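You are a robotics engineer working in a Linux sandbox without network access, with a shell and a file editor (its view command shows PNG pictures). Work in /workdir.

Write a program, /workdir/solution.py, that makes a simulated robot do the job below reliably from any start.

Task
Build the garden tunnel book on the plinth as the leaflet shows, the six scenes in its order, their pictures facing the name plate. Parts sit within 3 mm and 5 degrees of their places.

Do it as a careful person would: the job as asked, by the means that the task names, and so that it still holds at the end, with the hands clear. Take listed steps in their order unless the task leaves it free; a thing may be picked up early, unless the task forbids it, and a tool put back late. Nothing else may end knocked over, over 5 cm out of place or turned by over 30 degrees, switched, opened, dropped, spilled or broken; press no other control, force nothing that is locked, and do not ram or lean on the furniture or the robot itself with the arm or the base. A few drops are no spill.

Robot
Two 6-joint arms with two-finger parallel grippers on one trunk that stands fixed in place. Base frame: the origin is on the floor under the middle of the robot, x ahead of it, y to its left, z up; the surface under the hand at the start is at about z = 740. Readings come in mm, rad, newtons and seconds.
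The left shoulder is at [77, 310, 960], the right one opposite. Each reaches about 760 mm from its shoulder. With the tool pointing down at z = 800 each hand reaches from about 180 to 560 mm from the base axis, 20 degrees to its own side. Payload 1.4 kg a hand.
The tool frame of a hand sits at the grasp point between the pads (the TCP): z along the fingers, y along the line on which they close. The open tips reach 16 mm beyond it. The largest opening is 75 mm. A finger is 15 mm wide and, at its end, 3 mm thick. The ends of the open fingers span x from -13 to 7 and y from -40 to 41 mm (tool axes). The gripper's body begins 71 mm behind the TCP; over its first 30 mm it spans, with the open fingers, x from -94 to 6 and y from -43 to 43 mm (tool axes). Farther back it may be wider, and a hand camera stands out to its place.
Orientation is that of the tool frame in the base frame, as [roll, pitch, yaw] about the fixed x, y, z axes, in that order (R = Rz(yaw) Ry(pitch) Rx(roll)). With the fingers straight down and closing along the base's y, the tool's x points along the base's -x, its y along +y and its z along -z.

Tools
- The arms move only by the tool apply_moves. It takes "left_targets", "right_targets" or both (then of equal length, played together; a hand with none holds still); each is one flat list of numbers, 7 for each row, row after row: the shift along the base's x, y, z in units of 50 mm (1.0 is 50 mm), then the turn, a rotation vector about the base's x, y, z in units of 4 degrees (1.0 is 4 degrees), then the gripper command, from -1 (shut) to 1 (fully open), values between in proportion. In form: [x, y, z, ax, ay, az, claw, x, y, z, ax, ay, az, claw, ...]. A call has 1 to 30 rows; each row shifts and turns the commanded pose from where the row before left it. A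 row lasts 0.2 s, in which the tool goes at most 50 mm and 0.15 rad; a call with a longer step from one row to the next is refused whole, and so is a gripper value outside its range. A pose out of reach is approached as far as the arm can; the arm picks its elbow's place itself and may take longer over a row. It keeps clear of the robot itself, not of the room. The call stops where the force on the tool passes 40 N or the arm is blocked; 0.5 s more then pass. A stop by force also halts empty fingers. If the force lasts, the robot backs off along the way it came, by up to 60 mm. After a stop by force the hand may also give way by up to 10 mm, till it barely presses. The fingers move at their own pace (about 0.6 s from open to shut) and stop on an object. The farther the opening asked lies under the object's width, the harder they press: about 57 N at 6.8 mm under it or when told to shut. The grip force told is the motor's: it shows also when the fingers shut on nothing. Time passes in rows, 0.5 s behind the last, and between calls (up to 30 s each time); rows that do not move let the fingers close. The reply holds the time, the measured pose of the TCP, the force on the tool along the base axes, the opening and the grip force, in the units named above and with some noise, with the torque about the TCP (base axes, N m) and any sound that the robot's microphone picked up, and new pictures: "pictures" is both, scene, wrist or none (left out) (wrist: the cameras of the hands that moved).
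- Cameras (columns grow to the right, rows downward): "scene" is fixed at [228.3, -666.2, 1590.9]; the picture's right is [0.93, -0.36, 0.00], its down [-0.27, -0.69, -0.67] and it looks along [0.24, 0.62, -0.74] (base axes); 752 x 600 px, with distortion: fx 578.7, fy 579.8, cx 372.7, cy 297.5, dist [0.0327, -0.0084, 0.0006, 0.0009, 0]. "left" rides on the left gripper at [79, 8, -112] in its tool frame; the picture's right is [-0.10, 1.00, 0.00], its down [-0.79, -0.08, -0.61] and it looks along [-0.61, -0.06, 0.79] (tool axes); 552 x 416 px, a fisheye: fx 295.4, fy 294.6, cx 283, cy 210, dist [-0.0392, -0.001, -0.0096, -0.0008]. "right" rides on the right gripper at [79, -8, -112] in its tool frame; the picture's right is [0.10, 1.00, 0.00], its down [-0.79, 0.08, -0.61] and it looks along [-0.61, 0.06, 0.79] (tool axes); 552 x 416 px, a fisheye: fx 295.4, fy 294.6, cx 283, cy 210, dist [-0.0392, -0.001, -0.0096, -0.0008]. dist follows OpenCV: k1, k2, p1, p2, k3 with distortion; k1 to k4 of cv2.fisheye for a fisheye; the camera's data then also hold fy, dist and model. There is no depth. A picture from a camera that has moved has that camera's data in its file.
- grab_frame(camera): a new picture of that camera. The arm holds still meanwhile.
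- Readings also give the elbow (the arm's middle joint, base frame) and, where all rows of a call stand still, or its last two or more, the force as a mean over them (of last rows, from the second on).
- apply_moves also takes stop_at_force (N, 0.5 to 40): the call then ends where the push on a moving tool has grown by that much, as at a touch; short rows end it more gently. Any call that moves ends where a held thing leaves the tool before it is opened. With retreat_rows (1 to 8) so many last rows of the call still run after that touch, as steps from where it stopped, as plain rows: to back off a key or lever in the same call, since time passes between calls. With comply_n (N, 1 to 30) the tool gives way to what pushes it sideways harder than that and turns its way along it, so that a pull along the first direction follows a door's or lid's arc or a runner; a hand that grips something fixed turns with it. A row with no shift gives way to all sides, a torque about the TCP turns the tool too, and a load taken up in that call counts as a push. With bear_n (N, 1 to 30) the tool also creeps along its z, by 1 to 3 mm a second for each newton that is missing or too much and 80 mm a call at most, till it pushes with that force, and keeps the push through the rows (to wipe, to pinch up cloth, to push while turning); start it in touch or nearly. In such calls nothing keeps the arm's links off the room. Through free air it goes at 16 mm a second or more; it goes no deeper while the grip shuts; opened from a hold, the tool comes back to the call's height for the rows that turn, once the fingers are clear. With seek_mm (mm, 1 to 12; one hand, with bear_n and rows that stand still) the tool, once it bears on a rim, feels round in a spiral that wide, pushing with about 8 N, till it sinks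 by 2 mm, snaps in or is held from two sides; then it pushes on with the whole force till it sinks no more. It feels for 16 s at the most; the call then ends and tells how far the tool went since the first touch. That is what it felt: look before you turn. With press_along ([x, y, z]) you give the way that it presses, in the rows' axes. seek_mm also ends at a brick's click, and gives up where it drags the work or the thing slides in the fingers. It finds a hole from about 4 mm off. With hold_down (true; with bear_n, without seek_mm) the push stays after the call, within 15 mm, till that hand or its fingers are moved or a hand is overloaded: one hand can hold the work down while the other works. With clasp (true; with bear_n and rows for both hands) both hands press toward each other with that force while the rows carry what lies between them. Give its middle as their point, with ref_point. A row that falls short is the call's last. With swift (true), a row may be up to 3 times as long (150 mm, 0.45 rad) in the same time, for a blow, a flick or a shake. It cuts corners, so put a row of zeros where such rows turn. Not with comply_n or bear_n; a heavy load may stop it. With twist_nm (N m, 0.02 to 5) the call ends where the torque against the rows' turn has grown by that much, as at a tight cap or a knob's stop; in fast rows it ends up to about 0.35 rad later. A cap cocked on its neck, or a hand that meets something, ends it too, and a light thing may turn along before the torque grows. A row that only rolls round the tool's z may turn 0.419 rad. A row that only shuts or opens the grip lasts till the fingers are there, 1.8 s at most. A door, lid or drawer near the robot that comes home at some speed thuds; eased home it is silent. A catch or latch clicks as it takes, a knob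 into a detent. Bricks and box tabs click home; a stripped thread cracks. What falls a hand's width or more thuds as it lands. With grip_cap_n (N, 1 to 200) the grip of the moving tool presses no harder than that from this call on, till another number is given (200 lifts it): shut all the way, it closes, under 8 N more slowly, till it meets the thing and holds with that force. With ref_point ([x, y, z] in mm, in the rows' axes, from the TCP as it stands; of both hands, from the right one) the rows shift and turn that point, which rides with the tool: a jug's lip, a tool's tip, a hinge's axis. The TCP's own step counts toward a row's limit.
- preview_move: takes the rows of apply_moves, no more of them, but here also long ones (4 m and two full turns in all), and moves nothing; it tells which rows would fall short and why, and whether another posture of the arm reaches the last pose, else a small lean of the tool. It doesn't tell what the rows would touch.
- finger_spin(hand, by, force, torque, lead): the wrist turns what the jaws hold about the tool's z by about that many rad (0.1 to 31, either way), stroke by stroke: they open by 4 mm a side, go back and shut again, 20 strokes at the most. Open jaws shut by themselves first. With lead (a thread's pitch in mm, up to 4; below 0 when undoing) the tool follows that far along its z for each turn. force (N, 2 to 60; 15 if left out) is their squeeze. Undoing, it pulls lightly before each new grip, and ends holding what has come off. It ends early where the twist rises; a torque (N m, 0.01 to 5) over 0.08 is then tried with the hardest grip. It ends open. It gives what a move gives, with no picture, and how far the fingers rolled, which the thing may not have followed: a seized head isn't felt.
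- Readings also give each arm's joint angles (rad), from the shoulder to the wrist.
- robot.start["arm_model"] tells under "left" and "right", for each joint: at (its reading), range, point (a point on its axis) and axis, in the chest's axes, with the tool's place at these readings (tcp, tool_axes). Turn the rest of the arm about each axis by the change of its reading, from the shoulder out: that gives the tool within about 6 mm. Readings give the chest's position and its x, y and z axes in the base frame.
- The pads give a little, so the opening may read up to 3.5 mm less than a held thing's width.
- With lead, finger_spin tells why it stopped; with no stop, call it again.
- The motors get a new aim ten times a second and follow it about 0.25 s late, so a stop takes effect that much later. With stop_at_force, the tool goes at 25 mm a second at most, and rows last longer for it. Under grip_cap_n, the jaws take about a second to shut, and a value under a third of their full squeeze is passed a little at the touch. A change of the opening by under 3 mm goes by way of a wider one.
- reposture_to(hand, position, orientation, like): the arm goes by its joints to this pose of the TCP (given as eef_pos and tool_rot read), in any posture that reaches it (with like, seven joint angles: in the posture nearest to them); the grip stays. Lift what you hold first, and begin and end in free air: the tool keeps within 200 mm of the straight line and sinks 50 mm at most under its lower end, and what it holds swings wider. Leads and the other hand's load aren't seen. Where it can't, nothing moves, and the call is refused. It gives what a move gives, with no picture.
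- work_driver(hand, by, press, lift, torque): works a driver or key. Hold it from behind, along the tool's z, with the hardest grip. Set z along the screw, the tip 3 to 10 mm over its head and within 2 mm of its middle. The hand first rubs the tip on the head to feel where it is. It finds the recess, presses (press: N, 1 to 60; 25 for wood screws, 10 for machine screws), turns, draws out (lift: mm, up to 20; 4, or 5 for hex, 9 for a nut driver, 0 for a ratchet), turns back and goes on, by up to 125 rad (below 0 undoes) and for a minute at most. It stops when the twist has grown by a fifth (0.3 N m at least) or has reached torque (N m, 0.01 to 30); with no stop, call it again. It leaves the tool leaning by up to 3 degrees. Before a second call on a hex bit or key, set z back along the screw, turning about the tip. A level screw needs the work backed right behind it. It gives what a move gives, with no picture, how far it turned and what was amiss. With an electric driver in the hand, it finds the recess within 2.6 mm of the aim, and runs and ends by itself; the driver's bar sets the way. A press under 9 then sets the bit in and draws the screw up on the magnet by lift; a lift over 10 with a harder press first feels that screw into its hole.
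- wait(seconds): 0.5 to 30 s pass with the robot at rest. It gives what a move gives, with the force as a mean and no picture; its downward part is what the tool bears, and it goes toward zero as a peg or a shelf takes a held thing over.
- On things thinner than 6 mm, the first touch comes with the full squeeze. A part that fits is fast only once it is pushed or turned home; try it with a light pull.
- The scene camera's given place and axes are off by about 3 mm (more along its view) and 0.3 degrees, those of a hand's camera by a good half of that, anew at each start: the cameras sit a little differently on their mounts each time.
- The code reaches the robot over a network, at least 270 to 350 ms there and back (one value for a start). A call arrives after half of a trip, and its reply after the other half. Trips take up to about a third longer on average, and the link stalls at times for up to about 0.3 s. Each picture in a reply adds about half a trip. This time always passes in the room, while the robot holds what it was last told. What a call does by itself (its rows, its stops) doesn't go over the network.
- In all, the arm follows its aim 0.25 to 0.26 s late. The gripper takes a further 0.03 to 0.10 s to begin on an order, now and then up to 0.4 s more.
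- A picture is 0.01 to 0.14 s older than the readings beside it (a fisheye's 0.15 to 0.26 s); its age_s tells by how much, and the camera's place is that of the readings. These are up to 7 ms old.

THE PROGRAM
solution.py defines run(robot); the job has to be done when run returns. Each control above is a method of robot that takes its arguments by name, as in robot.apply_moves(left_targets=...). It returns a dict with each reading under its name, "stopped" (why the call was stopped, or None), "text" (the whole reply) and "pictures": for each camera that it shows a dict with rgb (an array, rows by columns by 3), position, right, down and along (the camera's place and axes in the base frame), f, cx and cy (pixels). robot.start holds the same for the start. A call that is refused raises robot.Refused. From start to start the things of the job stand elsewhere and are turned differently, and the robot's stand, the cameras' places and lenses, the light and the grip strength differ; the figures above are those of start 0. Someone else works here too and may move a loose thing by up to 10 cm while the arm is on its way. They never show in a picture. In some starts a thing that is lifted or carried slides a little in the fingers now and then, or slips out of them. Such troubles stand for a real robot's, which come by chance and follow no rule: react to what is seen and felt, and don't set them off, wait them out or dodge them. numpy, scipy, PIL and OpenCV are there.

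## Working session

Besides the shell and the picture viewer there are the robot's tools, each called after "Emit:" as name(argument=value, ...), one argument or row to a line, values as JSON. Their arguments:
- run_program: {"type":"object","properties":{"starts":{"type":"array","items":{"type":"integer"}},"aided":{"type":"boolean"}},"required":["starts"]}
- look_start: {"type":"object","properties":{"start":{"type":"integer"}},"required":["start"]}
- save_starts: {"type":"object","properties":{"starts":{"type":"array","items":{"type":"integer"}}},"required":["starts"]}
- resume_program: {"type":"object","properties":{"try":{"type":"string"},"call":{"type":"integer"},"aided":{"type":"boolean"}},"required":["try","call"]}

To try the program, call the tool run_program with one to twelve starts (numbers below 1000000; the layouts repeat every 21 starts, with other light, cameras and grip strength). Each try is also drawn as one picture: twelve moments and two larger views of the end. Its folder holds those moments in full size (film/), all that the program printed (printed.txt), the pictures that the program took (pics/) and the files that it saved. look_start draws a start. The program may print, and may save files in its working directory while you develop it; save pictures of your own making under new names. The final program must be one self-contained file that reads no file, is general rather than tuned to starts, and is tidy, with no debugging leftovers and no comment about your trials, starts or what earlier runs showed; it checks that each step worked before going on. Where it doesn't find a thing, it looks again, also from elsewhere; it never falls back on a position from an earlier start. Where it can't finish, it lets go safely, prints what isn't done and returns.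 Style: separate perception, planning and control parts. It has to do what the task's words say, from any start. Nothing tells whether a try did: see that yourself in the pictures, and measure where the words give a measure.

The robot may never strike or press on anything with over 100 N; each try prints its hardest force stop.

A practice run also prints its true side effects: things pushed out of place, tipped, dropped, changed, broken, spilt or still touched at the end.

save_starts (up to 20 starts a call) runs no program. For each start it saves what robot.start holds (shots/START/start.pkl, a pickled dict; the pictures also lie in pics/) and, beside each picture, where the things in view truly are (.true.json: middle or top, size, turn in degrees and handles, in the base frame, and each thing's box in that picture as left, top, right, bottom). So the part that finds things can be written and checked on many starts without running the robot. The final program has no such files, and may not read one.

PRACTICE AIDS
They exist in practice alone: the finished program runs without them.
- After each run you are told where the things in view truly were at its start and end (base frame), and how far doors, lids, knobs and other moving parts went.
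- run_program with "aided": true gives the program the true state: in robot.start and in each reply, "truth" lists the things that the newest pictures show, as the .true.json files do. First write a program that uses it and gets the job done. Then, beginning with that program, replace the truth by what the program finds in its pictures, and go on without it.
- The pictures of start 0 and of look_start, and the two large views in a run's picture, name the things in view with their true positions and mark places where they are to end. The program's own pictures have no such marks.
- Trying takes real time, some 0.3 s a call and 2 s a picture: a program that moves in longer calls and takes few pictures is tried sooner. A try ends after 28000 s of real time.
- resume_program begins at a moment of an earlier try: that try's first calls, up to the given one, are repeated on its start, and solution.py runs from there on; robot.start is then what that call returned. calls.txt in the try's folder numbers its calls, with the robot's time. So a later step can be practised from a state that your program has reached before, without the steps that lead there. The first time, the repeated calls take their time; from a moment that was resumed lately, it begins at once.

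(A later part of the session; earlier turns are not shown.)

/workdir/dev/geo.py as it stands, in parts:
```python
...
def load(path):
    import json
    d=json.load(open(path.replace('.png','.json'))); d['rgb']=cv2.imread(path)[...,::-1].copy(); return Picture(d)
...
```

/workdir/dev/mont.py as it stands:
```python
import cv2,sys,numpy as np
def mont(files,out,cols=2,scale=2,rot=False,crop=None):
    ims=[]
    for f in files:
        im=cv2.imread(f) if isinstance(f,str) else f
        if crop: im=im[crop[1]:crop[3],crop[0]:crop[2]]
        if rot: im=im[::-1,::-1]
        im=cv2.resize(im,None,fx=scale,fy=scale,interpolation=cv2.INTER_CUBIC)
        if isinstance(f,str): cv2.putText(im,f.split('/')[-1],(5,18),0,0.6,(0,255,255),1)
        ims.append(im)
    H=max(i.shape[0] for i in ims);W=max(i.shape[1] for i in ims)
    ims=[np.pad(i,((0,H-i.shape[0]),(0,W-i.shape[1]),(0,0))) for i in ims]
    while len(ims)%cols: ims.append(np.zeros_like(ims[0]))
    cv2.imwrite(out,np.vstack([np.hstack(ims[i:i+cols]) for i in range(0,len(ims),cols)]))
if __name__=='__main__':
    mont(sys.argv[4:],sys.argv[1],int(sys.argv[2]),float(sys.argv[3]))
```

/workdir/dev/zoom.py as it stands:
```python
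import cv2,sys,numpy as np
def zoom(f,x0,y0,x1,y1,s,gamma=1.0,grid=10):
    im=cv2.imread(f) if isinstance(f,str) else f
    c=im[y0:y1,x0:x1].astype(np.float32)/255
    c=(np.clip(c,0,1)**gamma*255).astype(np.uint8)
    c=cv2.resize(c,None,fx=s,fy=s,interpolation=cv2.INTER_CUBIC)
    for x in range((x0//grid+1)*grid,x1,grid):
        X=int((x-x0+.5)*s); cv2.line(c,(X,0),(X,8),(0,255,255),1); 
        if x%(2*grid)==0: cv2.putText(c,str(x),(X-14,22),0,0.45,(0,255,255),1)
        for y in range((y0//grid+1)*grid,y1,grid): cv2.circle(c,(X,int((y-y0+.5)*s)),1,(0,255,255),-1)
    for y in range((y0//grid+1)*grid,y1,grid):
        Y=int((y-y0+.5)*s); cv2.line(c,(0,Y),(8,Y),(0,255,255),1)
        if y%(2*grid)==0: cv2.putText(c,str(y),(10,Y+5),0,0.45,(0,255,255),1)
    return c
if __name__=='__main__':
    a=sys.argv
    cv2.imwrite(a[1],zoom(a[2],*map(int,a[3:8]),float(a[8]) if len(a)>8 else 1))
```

View /workdir/start0/pics/000_scene.png

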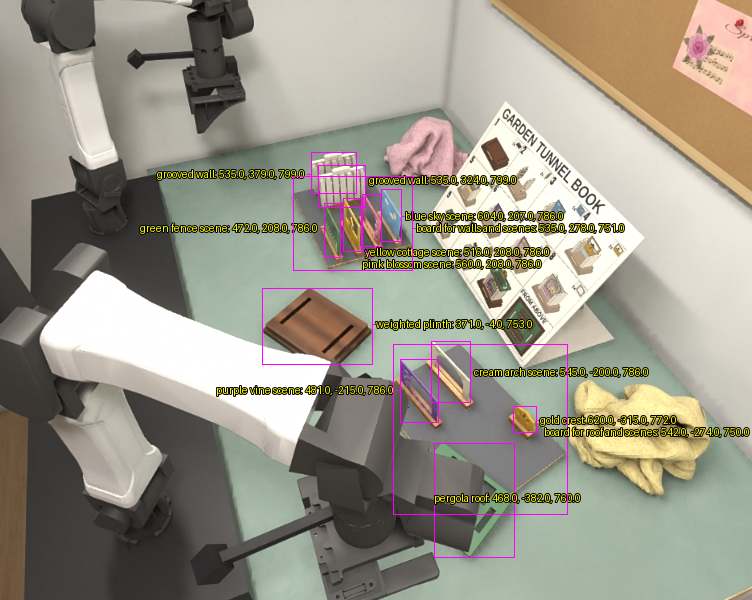

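```bash
cd /workdir; ls runs/004_start10 runs/004_start10/pics dev/v; python -c "
import pickle
L=pickle.load(open('runs/004_start10/log.pkl','rb'))
for i,(t,r) in enumerate(L):
    if r.get('pictures'): print(i,t,list(r['pictures']), r.get('time_s'))
for t in L[0][1]['truth']: print(t)
"; cat dev/tab.py; python dev/tab.py 2>&1 | head -80
```

```text
dev/v:
a.png
b.png
c.png
d.png
leaf0.png
m0.png
m12.png
m18.png
m6.png

runs/004_start10:
calls.txt
film
film.png
log.pkl
pics
printed.txt
solution.py

runs/004_start10/pics:
000_left.json
000_left.png
000_right.json
000_right.png
000_scene.json
000_scene.png
002_left.json
002_left.png
005_left.json
005_left.png
008_left.json
008_left.png
010_left.json
010_left.png
013_left.json
013_left.png
015_left.json
015_left.png
017_left.json
017_left.png
020_left.json
020_left.png
023_left.json
023_left.png
025_left.json
025_left.png
028_left.json
028_left.png
032_right.json
032_right.png
034_right.json
034_right.png
037_right.json
037_right.png
039_right.json
039_right.png
042_right.json
042_right.png
044_right.json
044_right.png
047_right.json
047_right.png
049_right.json
049_right.png
0 start ['scene', 'right', 'left'] 0.0
2 walls0 ['left'] None
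4 walls1 ['left'] None
6 walls2 ['left'] None
8 scenes0 ['left'] None
10 scenes1 ['left'] None
12 plinth0 ['left'] None
14 plinth1 ['left'] None
16 plinth2 ['left'] None
18 plinth3 ['left'] None
20 leaf0 ['left'] None
22 leaf1 ['left'] None
25 roof0 ['right'] None
27 roof1 ['right'] None
29 roof2 ['right'] None
31 crest0 ['right'] None
33 crest1 ['right'] None
35 sc2 ['right'] None
37 sc3 ['right'] None
39 leaf2 ['right'] None
{'name': 'weighted plinth', 'centre': [428.0, 11.0, 753.0], 'size': [160.0, 128.0, 26.0], 'yaw': -93.0, 'tilt': 0, 'foot_top_z': [740.0, 766.0]}
{'name': 'grooved wall', 'centre': [535.0, 380.0, 799.0], 'size': [15.0, 100.0, 99.0], 'yaw': -89.0, 'tilt': 0, 'foot_top_z': [749.0, 849.0]}
{'name': 'grooved wall', 'centre': [536.0, 325.0, 799.0], 'size': [15.0, 100.0, 99.0], 'yaw': -89.0, 'tilt': 0, 'foot_top_z': [749.0, 849.0]}
{'name': 'blue sky scene', 'centre': [606.0, 210.0, 786.0], 'size': [96.0, 2.0, 74.0], 'yaw': -89.0, 'tilt': 4, 'foot_top_z': [749.0, 823.0]}
{'name': 'yellow cottage scene', 'centre': [518.0, 209.0, 786.0], 'size': [96.0, 2.0, 74.0], 'yaw': -89.0, 'tilt': 3, 'foot_top_z': [749.0, 823.0]}
{'name': 'green fence scene', 'centre': [474.0, 208.0, 786.0], 'size': [96.0, 2.0, 74.0], 'yaw': -89.0, 'tilt': 4, 'foot_top_z': [749.0, 823.0]}
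{'name': 'purple vine scene', 'centre': [484.0, -198.0, 786.0], 'size': [96.0, 2.0, 74.0], 'yaw': -90.0, 'tilt': 4, 'foot_top_z': [749.0, 823.0]}
{'name': 'pink blossom scene', 'centre': [562.0, 209.0, 786.0], 'size': [96.0, 2.0, 74.0], 'yaw': -89.0, 'tilt': 3, 'foot_top_z': [749.0, 823.0]}
{'name': 'cream arch scene', 'centre': [550.0, -198.0, 786.0], 'size': [96.0, 2.0, 74.0], 'yaw': -90.0, 'tilt': 4, 'foot_top_z': [749.0, 823.0]}
{'name': 'pergola roof', 'centre': [393.0, -217.0, 756.0], 'size': [132.0, 108.0, 22.0], 'yaw': -84.0, 'tilt': 5, 'foot_top_z': [740.0, 773.0]}
{'name': 'gold crest', 'centre': [596.0, -328.0, 772.0], 'size': [45.0, 4.0, 47.0], 'yaw': -90.0, 'tilt': 0, 'foot_top_z': [749.0, 796.0]}
{'name': 'board for walls and scenes', 'centre': [537.0, 279.0, 751.0], 'size': [260.0, 190.0, 23.0], 'yaw': -89.0, 'tilt': 0, 'foot_top_z': [740.0, 763.0]}
{'name': 'board for roof and scenes', 'centre': [530.0, -270.0, 750.0], 'size': [260.0, 190.0, 21.0], 'yaw': -90.0, 'tilt': 0, 'foot_top_z': [740.0, 761.0]}
import json,pickle
for s in range(40):
    T={}
    for c in ('scene','left','right'):
        d=json.load(open(f'shots/{s}/pics/000_{c}.true.json'))
        for t in d['things']: T.setdefault(t['name'],t)
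    st=pickle.load(open(f'shots/{s}/start.pkl','rb'))
    f=lambda n:(f"{T[n]['centre']} {T[n]['yaw']:5.0f} t{T[n]['tilt']}" if n in T else 'none')
    p=st['pictures']
    print(s,'P',f('weighted plinth'),'R',f('pergola roof'),'BL',f('board for walls and scenes'),'BR',f('board for roof and scenes'),'cam',p['scene']['position'].round(),p['scene']['f'],p['scene']['model'],p['left']['f'],p['left']['model'],p['left']['rgb'].shape, st['chest position'])
0 P [371.0, -4.0, 753.0]   120 t0 R [468.0, -382.0, 760.0]   116 t8 BL [535.0, 278.0, 751.0]   -90 t0 BR [542.0, -274.0, 750.0]   -77 t0 cam [ 228. -666. 1591.] 578.7 radial 295.4 fisheye (416, 552, 3) [0.0, -0.0, 959.9]
1 P [354.0, 89.0, 753.0]  -104 t0 R [457.0, -283.0, 760.0]  -147 t0 BL [539.0, 388.0, 751.0]   -92 t0 BR [533.0, -168.0, 750.0]   -92 t0 cam [  -6. -475. 1631.] 548.3 radial 295.4 fisheye (416, 552, 3) [-0.1, -0.1, 959.9]
2 P [589.0, -8.0, 753.0]   -92 t0 R [371.0, -25.0, 751.0]    37 t0 BL [530.0, 230.0, 751.0]   -90 t0 BR [530.0, -320.0, 750.0]   -90 t0 cam [ 251. -722. 1580.] 711.9 radial 295.4 fisheye (416, 552, 3) [-0.0, 0.1, 960.0]
3 P [546.0, -30.0, 753.0]    95 t0 R [512.0, -375.0, 760.0]    83 t0 BL [528.0, 264.0, 751.0]   -95 t0 BR [530.0, -270.0, 750.0]   -90 t0 cam [-2.000e+00  1.020e+02  2.154e+03] 800.4 radial 295.4 fisheye (416, 552, 3) [0.0, 0.1, 960.3]
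4 P [455.0, 12.0, 753.0]   131 t0 R [462.0, -389.0, 760.0]  -146 t0 BL [542.0, 274.0, 751.0]   -94 t0 BR [536.0, -273.0, 750.0]   -82 t0 cam [ 227. -532. 1697.] 571.1 radial 295.4 fisheye (416, 552, 3) [-0.0, -0.0, 959.9]
5 P [456.0, 110.0, 753.0]  -162 t0 R [433.0, -275.0, 758.0]    35 t5 BL [529.0, 359.0, 751.0]   -94 t0 BR [555.0, -181.0, 750.0]   -88 t0 cam [ 202. -634. 1594.] 541.9 radial 295.4 fisheye (416, 552, 3) [0.1, 0.0, 959.9]
6 P [493.0, 85.0, 753.0]    -9 t0 R [455.0, -338.0, 760.0]   -57 t0 BL [525.0, 326.0, 751.0]   -90 t0 BR [542.0, -206.0, 750.0]   -87 t0 cam [ -786. -1177.  2303.] 800.4 radial 295.4 fisheye (416, 552, 3) [0.0, -0.1, 960.0]
7 P [371.0, 36.0, 753.0]    -5 t0 R [515.0, -296.0, 760.0]    66 t0 BL [524.0, 297.0, 751.0]   -90 t0 BR [535.0, -205.0, 750.0]   -79 t0 cam [ 150.  -92. 1828.] 581.3 radial 295.4 fisheye (416, 552, 3) [-0.2, 0.0, 959.9]
8 P [430.0, 38.0, 753.0]     7 t0 R [432.0, -308.0, 757.0]  -104 t5 BL [530.0, 316.0, 751.0]  -105 t0 BR [559.0, -213.0, 750.0]   -92 t0 cam [ -219. -1675.  2190.] 800.4 radial 295.4 fisheye (416, 552, 3) [0.2, -0.0, 959.9]
9 P [414.0, 75.0, 753.0]   -31 t0 R [505.0, -369.0, 759.0]  -102 t6 BL [545.0, 323.0, 751.0]   -94 t0 BR [531.0, -216.0, 750.0]   -75 t0 cam [ 132.  548. 1662.] 585.1 radial 295.4 fisheye (416, 552, 3) [-0.1, 0.1, 960.1]
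10 P [428.0, 11.0, 753.0]   -93 t0 R [393.0, -217.0, 756.0]   -84 t5 BL [537.0, 279.0, 751.0]   -89 t0 BR [530.0, -270.0, 750.0]   -90 t0 cam [  24.   -8. 1494.] 287.3 radial 295.4 fisheye (416, 552, 3) [0.1, 0.2, 959.9]
11 P [513.0, 73.0, 753.0]    79 t0 R [431.0, -133.0, 757.0]    91 t5 BL [537.0, 318.0, 751.0]   -91 t0 BR [550.0, -214.0, 750.0]   -97 t0 cam [ 255.  190. 1852.] 782.7 radial 295.4 fisheye (416, 552, 3) [0.0, 0.0, 959.8]
12 P [487.0, 52.0, 753.0]    15 t0 R [428.0, -313.0, 757.0]   179 t5 BL [543.0, 325.0, 751.0]   -91 t0 BR [551.0, -232.0, 750.0]   -85 t0 cam [ 136.   38. 1822.] 552.0 radial 295.4 fisheye (416, 552, 3) [0.1, -0.1, 959.9]
13 P [354.0, 28.0, 753.0]   129 t0 R [468.0, -357.0, 760.0]  -150 t0 BL [522.0, 337.0, 751.0]   -96 t0 BR [539.0, -234.0, 750.0]   -83 t0 cam [ 124.  485. 1689.] 744.0 radial 295.4 fisheye (416, 552, 3) [0.2, -0.0, 960.0]
14 P [497.0, 103.0, 753.0]    43 t0 R [495.0, -281.0, 760.0]   112 t0 BL [524.0, 380.0, 751.0]   -89 t0 BR [532.0, -170.0, 750.0]   -84 t0 cam [ -335. -1456.  1223.] 800.4 radial 295.4 fisheye (416, 552, 3) [-0.0, 0.0, 960.1]
15 P [350.0, 97.0, 753.0]   113 t0 R [471.0, -263.0, 760.0]  -168 t0 BL [527.0, 387.0, 751.0]  -104 t0 BR [552.0, -167.0, 750.0]   -84 t0 cam [ 232.  105. 1854.] 543.8 radial 295.4 fisheye (416, 552, 3) [0.1, -0.0, 959.9]
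16 P [387.0, -35.0, 753.0]   120 t0 R [418.0, -384.0, 758.0]  -148 t5 BL [533.0, 219.0, 751.0]   -93 t0 BR [537.0, -308.0, 750.0]   -92 t0 cam [ 105. -564. 1640.] 522.3 radial 295.4 fisheye (416, 552, 3) [-0.0, 0.1, 960.0]
17 P [427.0, -78.0, 753.0]   155 t0 R [421.0, -357.0, 757.0]   -83 t6 BL [534.0, 234.0, 751.0]  -110 t0 BR [539.0, -322.0, 750.0]   -86 t0 cam [  77.  382. 1706.] 573.6 radial 295.4 fisheye (416, 552, 3) [-0.0, -0.1, 960.0]
18 P [491.0, -69.0, 753.0]    10 t0 R [471.0, -445.0, 760.0]   140 t0 BL [545.0, 232.0, 751.0]   -98 t0 BR [558.0, -316.0, 750.0]   -89 t0 cam [ 266. -851. 1426.] 587.5 radial 295.4 fisheye (416, 552, 3) [0.1, 0.0, 959.8]
19 P [425.0, 47.0, 753.0]    93 t0 R [450.0, -340.0, 760.0]  -104 t0 BL [534.0, 338.0, 751.0]   -88 t0 BR [539.0, -236.0, 750.0]   -93 t0 cam [-231. -814. 2227.] 800.4 radial 295.4 fisheye (416, 552, 3) [0.0, 0.0, 960.0]
20 P [334.0, -34.0, 753.0]   -81 t0 R [398.0, -228.0, 757.0]    68 t4 BL [537.0, 208.0, 751.0]   -95 t0 BR [541.0, -305.0, 750.0]   -88 t0 cam [   8.  -10. 1789.] 800.4 radial 295.4 fisheye (416, 552, 3) [0.1, -0.0, 960.0]
21 P [371.0, -4.0, 753.0]   120 t0 R [468.0, -382.0, 760.0]   116 t8 BL [535.0, 278.0, 751.0]   -90 t0 BR [542.0, -274.0, 750.0]   -77 t0 cam [  46. -527. 1637.] 792.3 radial 295.4 fisheye (416, 552, 3) [0.1, 0.1, 960.1]
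22 P [354.0, 89.0, 753.0]  -104 t0 R [457.0, -283.0, 760.0]  -147 t0 BL [539.0, 388.0, 751.0]   -92 t0 BR [533.0, -168.0, 750.0]   -92 t0 cam [ 186.  620. 1648.] 694.0 radial 295.4 fisheye (416, 552, 3) [-0.1, 0.1, 960.0]
23 P [589.0, -8.0, 753.0]   -92 t0 R [371.0, -25.0, 751.0]    37 t0 BL [530.0, 230.0, 751.0]   -90 t0 BR [530.0, -320.0, 750.0]   -90 t0 cam [ -83. -708. 1918.] 782.3 radial 295.4 fisheye (416, 552, 3) [-0.0, -0.0, 960.1]
24 P [546.0, -31.0, 753.0]    95 t0 R [512.0, -375.0, 760.0]    83 t0 BL [528.0, 264.0, 751.0]   -95 t0 BR [530.0, -270.0, 750.0]   -90 t0 cam [ 267. -769. 1504.] 620.4 radial 295.4 fisheye (416, 552, 3) [-0.1, -0.1, 959.9]
25 P [455.0, 12.0, 753.0]   131 t0 R [462.0, -389.0, 760.0]  -146 t0 BL [542.0, 274.0, 751.0]   -94 t0 BR [536.0, -273.0, 750.0]   -82 t0 cam [ -76. -947. 2249.] 800.4 radial 295.4 fisheye (416, 552, 3) [0.0, -0.0, 959.8]
26 P [456.0, 110.0, 753.0]  -162 t0 R [433.0, -275.0, 758.0]    35 t5 BL [530.0, 359.0, 751.0]   -94 t0 BR [555.0, -181.0, 750.0]   -88 t0 cam [ 247.  300. 1810.] 672.0 radial 295.4 fisheye (416, 552, 3) [-0.1, 0.1, 960.0]
27 P [493.0, 85.0, 753.0]    -9 t0 R [455.0, -338.0, 760.0]   -57 t0 BL [525.0, 326.0, 751.0]   -90 t0 BR [542.0, -206.0, 750.0]   -87 t0 cam [ 119.  543. 1651.] 572.5 radial 295.4 fisheye (416, 552, 3) [-0.1, 0.0, 960.1]
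28 P [371.0, 36.0, 753.0]    -5 t0 R [515.0, -296.0, 760.0]    66 t0 BL [524.0, 297.0, 751.0]   -90 t0 BR [535.0, -205.0, 750.0]   -79 t0 cam [ 133. -208. 1798.] 692.7 radial 295.4 fisheye (416, 552, 3) [-0.2, 0.1, 960.0]
29 P [430.0, 38.0, 753.0]     7 t0 R [432.0, -308.0, 757.0]  -104 t5 BL [530.0, 316.0, 751.0]  -105 t0 BR [559.0, -213.0, 750.0]   -92 t0 cam [-418. -858. 2053.] 800.4 radial 295.4 fisheye (416, 552, 3) [0.2, -0.1, 960.1]
30 P [414.0, 76.0, 753.0]   -31 t0 R [506.0, -369.0, 759.0]  -102 t6 BL [544.0, 323.0, 751.0]   -94 t0 BR [531.0, -216.0, 750.0]   -75 t0 cam [-519. -916. 1995.] 800.4 radial 295.4 fisheye (416, 552, 3) [0.0, 0.1, 959.9]
31 P [428.0, 11.0, 753.0]   -93 t0 R [393.0, -217.0, 756.0]   -84 t5 BL [537.0, 279.0, 751.0]   -89 t0 BR [530.0, -270.0, 750.0]   -90 t0 cam [  60. -422. 1705.] 512.6 radial 295.4 fisheye (416, 552, 3) [-0.0, 0.0, 960.0]
32 P [513.0, 73.0, 753.0]    80 t0 R [431.0, -133.0, 757.0]    91 t5 BL [537.0, 318.0, 751.0]   -91 t0 BR [550.0, -214.0, 750.0]   -97 t0 cam [ 146.  -74. 1828.] 601.3 radial 295.4 fisheye (416, 552, 3) [0.0, -0.2, 959.9]
33 P [487.0, 52.0, 753.0]    15 t0 R [428.0, -313.0, 757.0]   179 t5 BL [543.0, 325.0, 751.0]   -91 t0 BR [551.0, -232.0, 750.0]   -85 t0 cam [ 118. -606. 1585.] 530.9 radial 295.4 fisheye (416, 552, 3) [-0.0, -0.1, 959.9]
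34 P [354.0, 28.0, 753.0]   129 t0 R [468.0, -357.0, 760.0]  -150 t0 BL [522.0, 337.0, 751.0]   -96 t0 BR [539.0, -234.0, 750.0]   -83 t0 cam [  57. -421. 1693.] 504.0 radial 295.4 fisheye (416, 552, 3) [0.1, -0.2, 960.1]
35 P [497.0, 103.0, 753.0]    43 t0 R [495.0, -281.0, 760.0]   112 t0 BL [524.0, 380.0, 751.0]   -89 t0 BR [532.0, -170.0, 750.0]   -84 t0 cam [ 118. -454. 1677.] 692.2 radial 295.4 fisheye (416, 552, 3) [0.0, -0.1, 959.9]
36 P [350.0, 97.0, 753.0]   113 t0 R [471.0, -263.0, 760.0]  -168 t0 BL [527.0, 387.0, 751.0]  -104 t0 BR [552.0, -167.0, 750.0]   -84 t0 cam [ 117. -161. 1805.] 505.1 radial 295.4 fisheye (416, 552, 3) [0.1, 0.2, 960.1]
37 P [387.0, -35.0, 753.0]   120 t0 R [418.0, -384.0, 758.0]  -148 t5 BL [533.0, 219.0, 751.0]   -93 t0 BR [537.0, -308.0, 750.0]   -92 t0 cam [  -7. -882. 1802.] 800.4 radial 295.4 fisheye (416, 552, 3) [-0.1, 0.1, 959.9]
38 P [427.0, -78.0, 753.0]   155 t0 R [421.0, -357.0, 757.0]   -83 t6 BL [534.0, 234.0, 751.0]  -110 t0 BR [539.0, -322.0, 750.0]   -86 t0 cam [  95.  425. 1656.] 563.3 radial 295.4 fisheye (416, 552, 3) [-0.2, 0.0, 959.9]
39 P [491.0, -69.0, 753.0]    10 t0 R [471.0, -445.0, 760.0]   140 t0 BL [545.0, 232.0, 751.0]   -98 t0 BR [558.0, -316.0, 750.0]   -89 t0 cam [  12.  352. 1676.] 671.2 radial 295.4 fisheye (416, 552, 3) [0.0, 0.1, 960.1]
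```

```bash
cd /workdir; P=runs/004_start10/pics; python dev/mont.py dev/v/a.png 3 1.15 $P/002_left.png $P/005_left.png $P/008_left.png $P/010_left.png $P/013_left.png $P/015_left.png $P/032_right.png $P/039_right.png $P/044_right.png; python dev/mont.py dev/v/b.png 2 1.8 $P/025_left.png $P/028_left.png
```

```text
(no output)
```

View /workdir/dev/v/a.png

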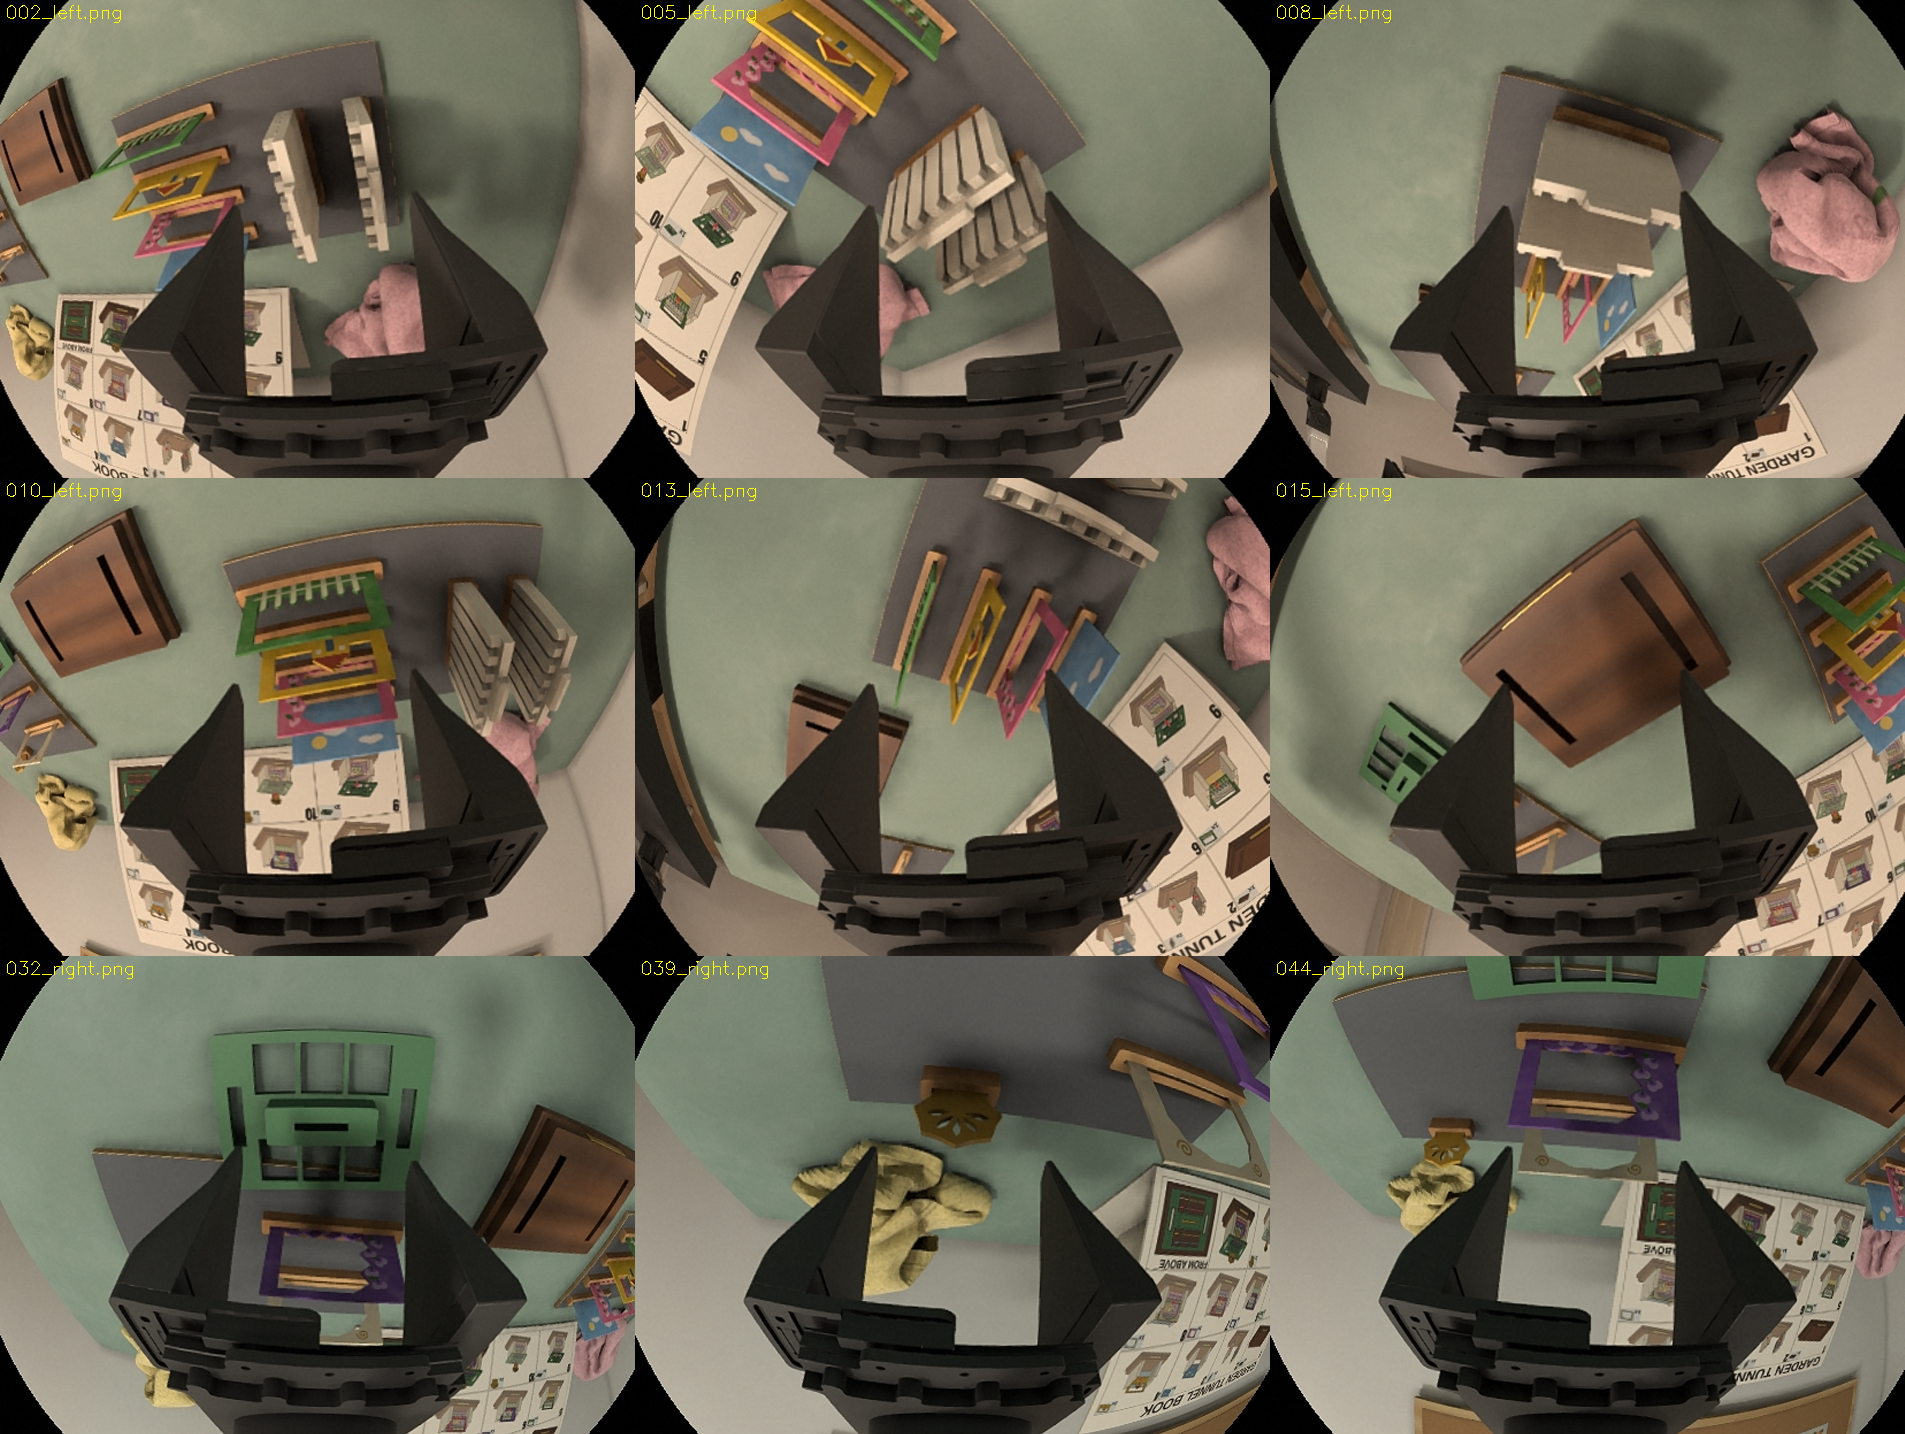

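View /workdir/dev/v/b.png

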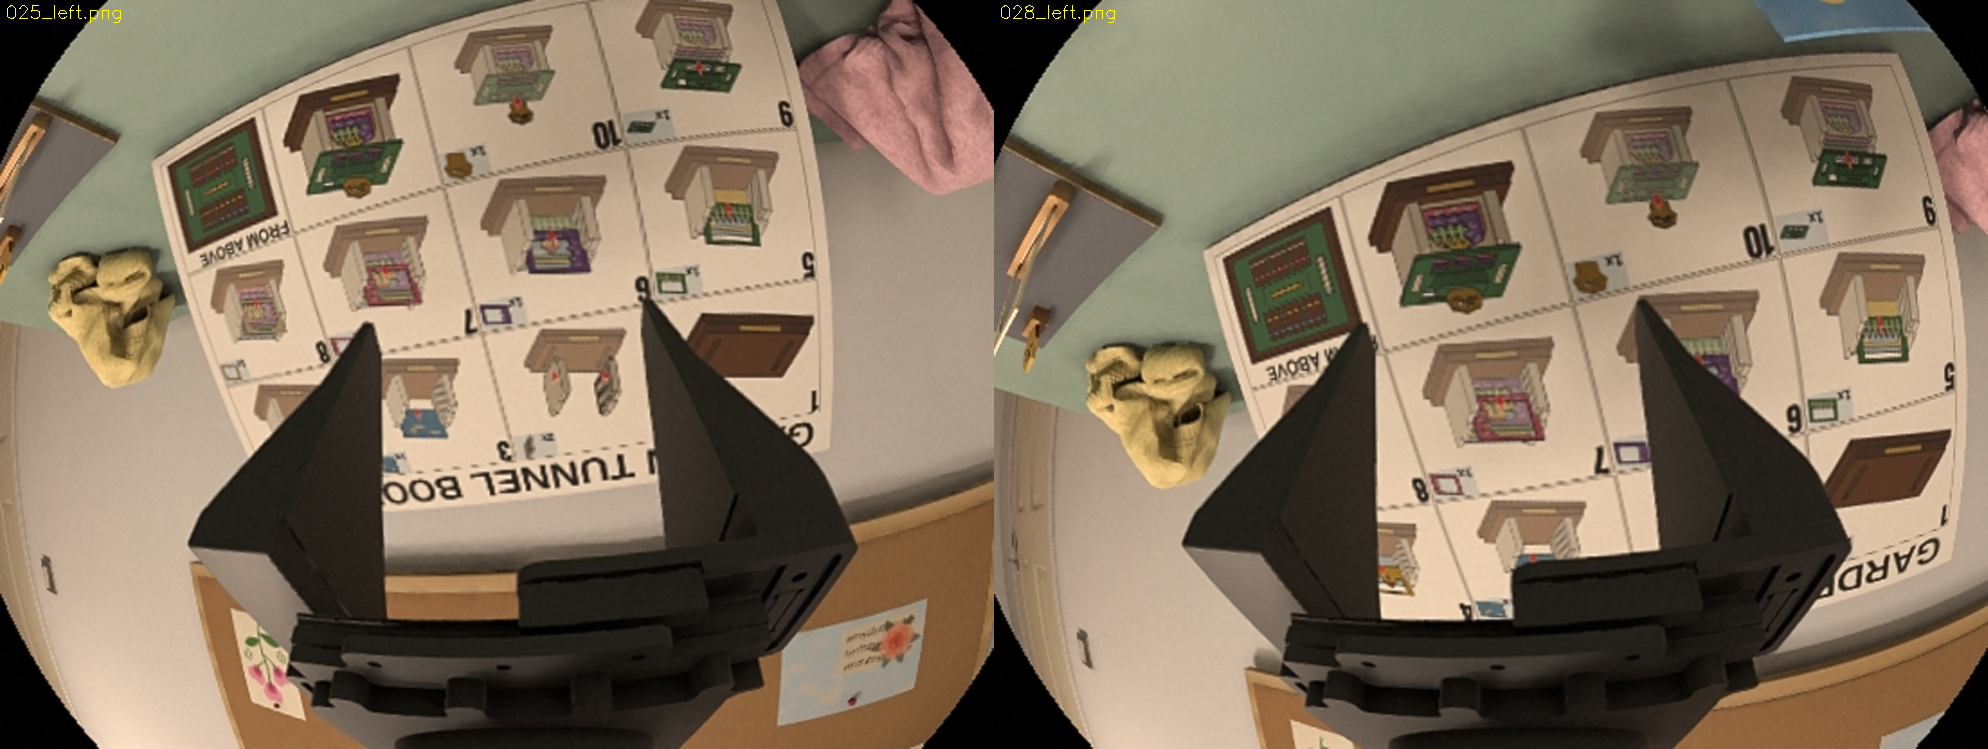

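```bash
cd /workdir; cat dev/m6.py; python - <<'E'
import pickle,numpy as np
st=pickle.load(open('shots/0/start.pkl','rb'))
for k,v in st.items():
    if k=='pictures':
        print({kk:(vv if kk!='rgb' else vv.shape) for kk,vv in v['left'].items()})
    elif k=='text': print(v[:300])
    else: print(k,v)
E
```

```text
import sys; sys.path.insert(0,'dev')
from ctl import *
from mont import mont
from zoom import zoom
from scipy.optimize import least_squares
L=pickle.load(open('runs/004_start10/log.pkl','rb'))
st=L[0][1]
for h in ('left','right'):
    pic=Picture(st['pictures'][h]); T=frame(Rotation.from_euler('xyz',st[h+'_tool_rot']).as_matrix(),st[h+'_eef_pos']); X=inv(T)@pic.pose
    print(X)
    if h=='left':
        print('inner face -y',onplane(pic,X,[(207.5,179),(211,191),(211.5,240),(214,343),(150,290)],1,-37.5))
        print('inner face +y',onplane(pic,X,[(358,167),(356.5,182),(363,240),(369.5,305)],1,37.5))
        print('x=6',onplane(pic,X,[(105,302),(112,283),(160,235),(202,180),(207.5,179),(150,303),(475,303),(455,262),(397,215),(363,166),(358,167),(424,298),(288,316),(288,345),(165,343),(160,365),(422,365)],0,6))
im=cv2.imread('runs/004_start10/pics/002_left.png')
cv2.imwrite('dev/v/a.png',zoom(im,90,150,490,416,4,.55,10))
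stopped None
time_s: 0.0
left_eef_pos: [269.6, 450.0, 962.8]
left_tool_rot: [3.138, -0.005, -3.14]
left_ft_force: [0.7, 0.2, 0.4]
left_wrist_torque: [-0.01, -0.02, -0.02]
left_opening: 74.9
left_gripper_force: 0.1
left_joint angles: [-0.531, 0.091, 0.0, 1.799, 1.255, 1.576, -0.529]
left_elbow: [98.1, 322.1, 1222
time_s 0.0
left_eef_pos [269.6, 450.0, 962.8]
left_tool_rot [3.138, -0.005, -3.14]
left_ft_force [0.7, 0.2, 0.4]
left_wrist_torque [-0.01, -0.02, -0.02]
left_opening 74.9
left_gripper_force 0.1
left_joint angles [-0.531, 0.091, 0.0, 1.799, 1.255, 1.576, -0.529]
left_elbow [98.1, 322.1, 1222.8]
right_eef_pos [251.2, -474.6, 984.9]
right_tool_rot [-3.131, -0.002, 3.136]
right_ft_force [0.0, -0.4, 0.1]
right_wrist_torque [0.0, 0.01, 0.01]
right_opening 74.9
right_gripper_force 0.1
right_joint angles [-0.634, 0.075, 0.0, 1.728, 1.333, 1.58, -0.628]
right_elbow [92.0, -323.1, 1222.8]
chest position [0.0, -0.0, 959.9]
chest axes [[1.0, 0.0, 0.0], [0.0, 1.0, 0.0], [0.0, 0.0, 1.0]]
{'position': array([ 190.6,  456.8, 1075.4]), 'right': array([0.0954, 0.9955, 0.0013]), 'down': array([ 0.7905, -0.0765,  0.6076]), 'along': array([ 0.6049, -0.0569, -0.7943]), 'f': 295.4, 'cx': 283.0, 'cy': 210.0, 'fy': 294.6, 'dist': array([-0.0392, -0.001 , -0.0096, -0.0008]), 'model': 'fisheye', 'age_s': 0.243, 'rgb': (416, 552, 3)}
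arm_model {'left': {'at': [-0.5311, 0.09111, 0.0, 1.79891, 1.25472, 1.57656, -0.52849], 'range': [[-2.58309, 3.01942], [-1.53589, 2.05949], [0.0, 0.0], [0.03491, 3.05433], [-1.53589, 1.53589], [0.03491, 3.10669], [-2.05949, 2.05949]], 'point': [[60.0, 300.0, -40.9], [77.3, 310.1, 0.0], [77.3, 310.1, 0.0], [98.0, 322.3, 262.9], [314.8, 449.6, 243.0], [348.7, 469.5, 168.9], [314.4, 449.6, 133.7]], 'axis': [[0.0, 0.0, -1.0], [-0.5064, 0.8623, 0.0], [0.0, 0.0, 0.0], [-0.5064, 0.8623, 0.0], [-0.5064, 0.8623, 0.0], [0.8623, 0.5064, -0.0031], [0.0056, -0.0033, 1.0]], 'slides': [False, False, False, False, False, False, False], 'tcp': [269.7, 450.0, 2.9], 'tool_axes': [[-1.0, -0.0025, 0.0056], [-0.0025, 1.0, 0.0033], [-0.0056, 0.0033, -1.0]]}, 'right': {'at': [-0.63338, 0.0747, 0.0, 1.7284, 1.33343, 1.5804, -0.62797], 'range': [[-2.58309, 3.01942], [-1.53589, 2.05949], [0.0, 0.0], [0.03491, 3.05433], [-1.53589, 1.53589], [0.03491, 3.10669], [-2.05949, 2.05949]], 'point': [[60.0, -300.0, -40.9], [76.1, -311.8, 0.0], [76.1, -311.8, 0.0], [92.0, -323.5, 263.3], [295.3, -472.8, 265.2], [327.5, -496.4, 191.4], [295.6, -473.4, 155.9]], 'axis': [[0.0, 0.0, 1.0], [0.5918, 0.8061, 0.0], [0.0, 0.0, 0.0], [0.5918, 0.8061, 0.0], [0.5918, 0.8061, 0.0], [-0.806, 0.5918, -0.005], [-0.0017, -0.0107, -0.9999]], 'slides': [False, False, False, False, False, False, False], 'tcp': [251.3, -474.5, 25.0], 'tool_axes': [[-1.0, 0.0055, 0.0016], [0.0054, 0.9999, -0.0107], [-0.0017, -0.0107, -0.9999]]}}
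```

```bash
cd /workdir; python dev/mont.py dev/v/a.png 4 0.8 $(for s in 0 1 2 3 4 5 6 7 8 9 11 12; do echo shots/$s/pics/000_left.png; done); cat runs/005_start7/printed.txt | tail -8; cat runs/005_start7/calls.txt | head -5
```

```text
cal right t 152.7 cmd [356.25 -28.91 888.85] err [-1.25 -0.49  0.25] [ 0.15  0.64 -0.1 ] F [0.6, 1.0, 0.5] op 75.0 0.0 stop None []
cal right t 155.1 cmd [415.97 -66.66 891.83] err [ 0.73 -0.24  0.17] [ 0.02 -0.13 -0.14] F [-2.3, -0.5, 0.1] op 75.0 0.1 stop None []
cal right t 157.6 cmd [380.34   2.84 928.38] err [-0.04  1.06  0.42] [0.6  0.11 0.33] F [-3.6, -3.5, -1.2] op 75.0 0.1 stop None []
cal right t 159.8 cmd [385.51   9.59 907.49] err [-1.21 -0.39 -1.99] [-0.28  0.49 -0.13] F [1.1, 1.1, -0.4] op 75.0 0.0 stop None []
cal right t 161.7 cmd [370.84 -13.51 941.55] err [-0.34  0.41 -1.35] [-0.06  0.62 -0.14] F [1.2, 1.8, 0.6] op 75.0 0.1 stop None []
 right t 165.7 cmd [353.45   5.6  898.7 ] err [0.55 0.6  0.5 ] [ 0.2  -0.22  0.19] F [-3.0, -2.3, -0.9] op 75.0 0.1 stop None []
 right t 169.4 cmd [ 266.1 -454.3  964.3] err [-0.9  0.6 -0.7] [-0.   -0.11  0.06] F [0.4, -0.4, 0.3] op 75.0 0.0 stop None []
real time 273.7099256515503
1 3.7 s apply_moves
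2 4.1 s grab_frame
3 6.1 s apply_moves
4 6.5 s grab_frame
5 8.1 s apply_moves
```

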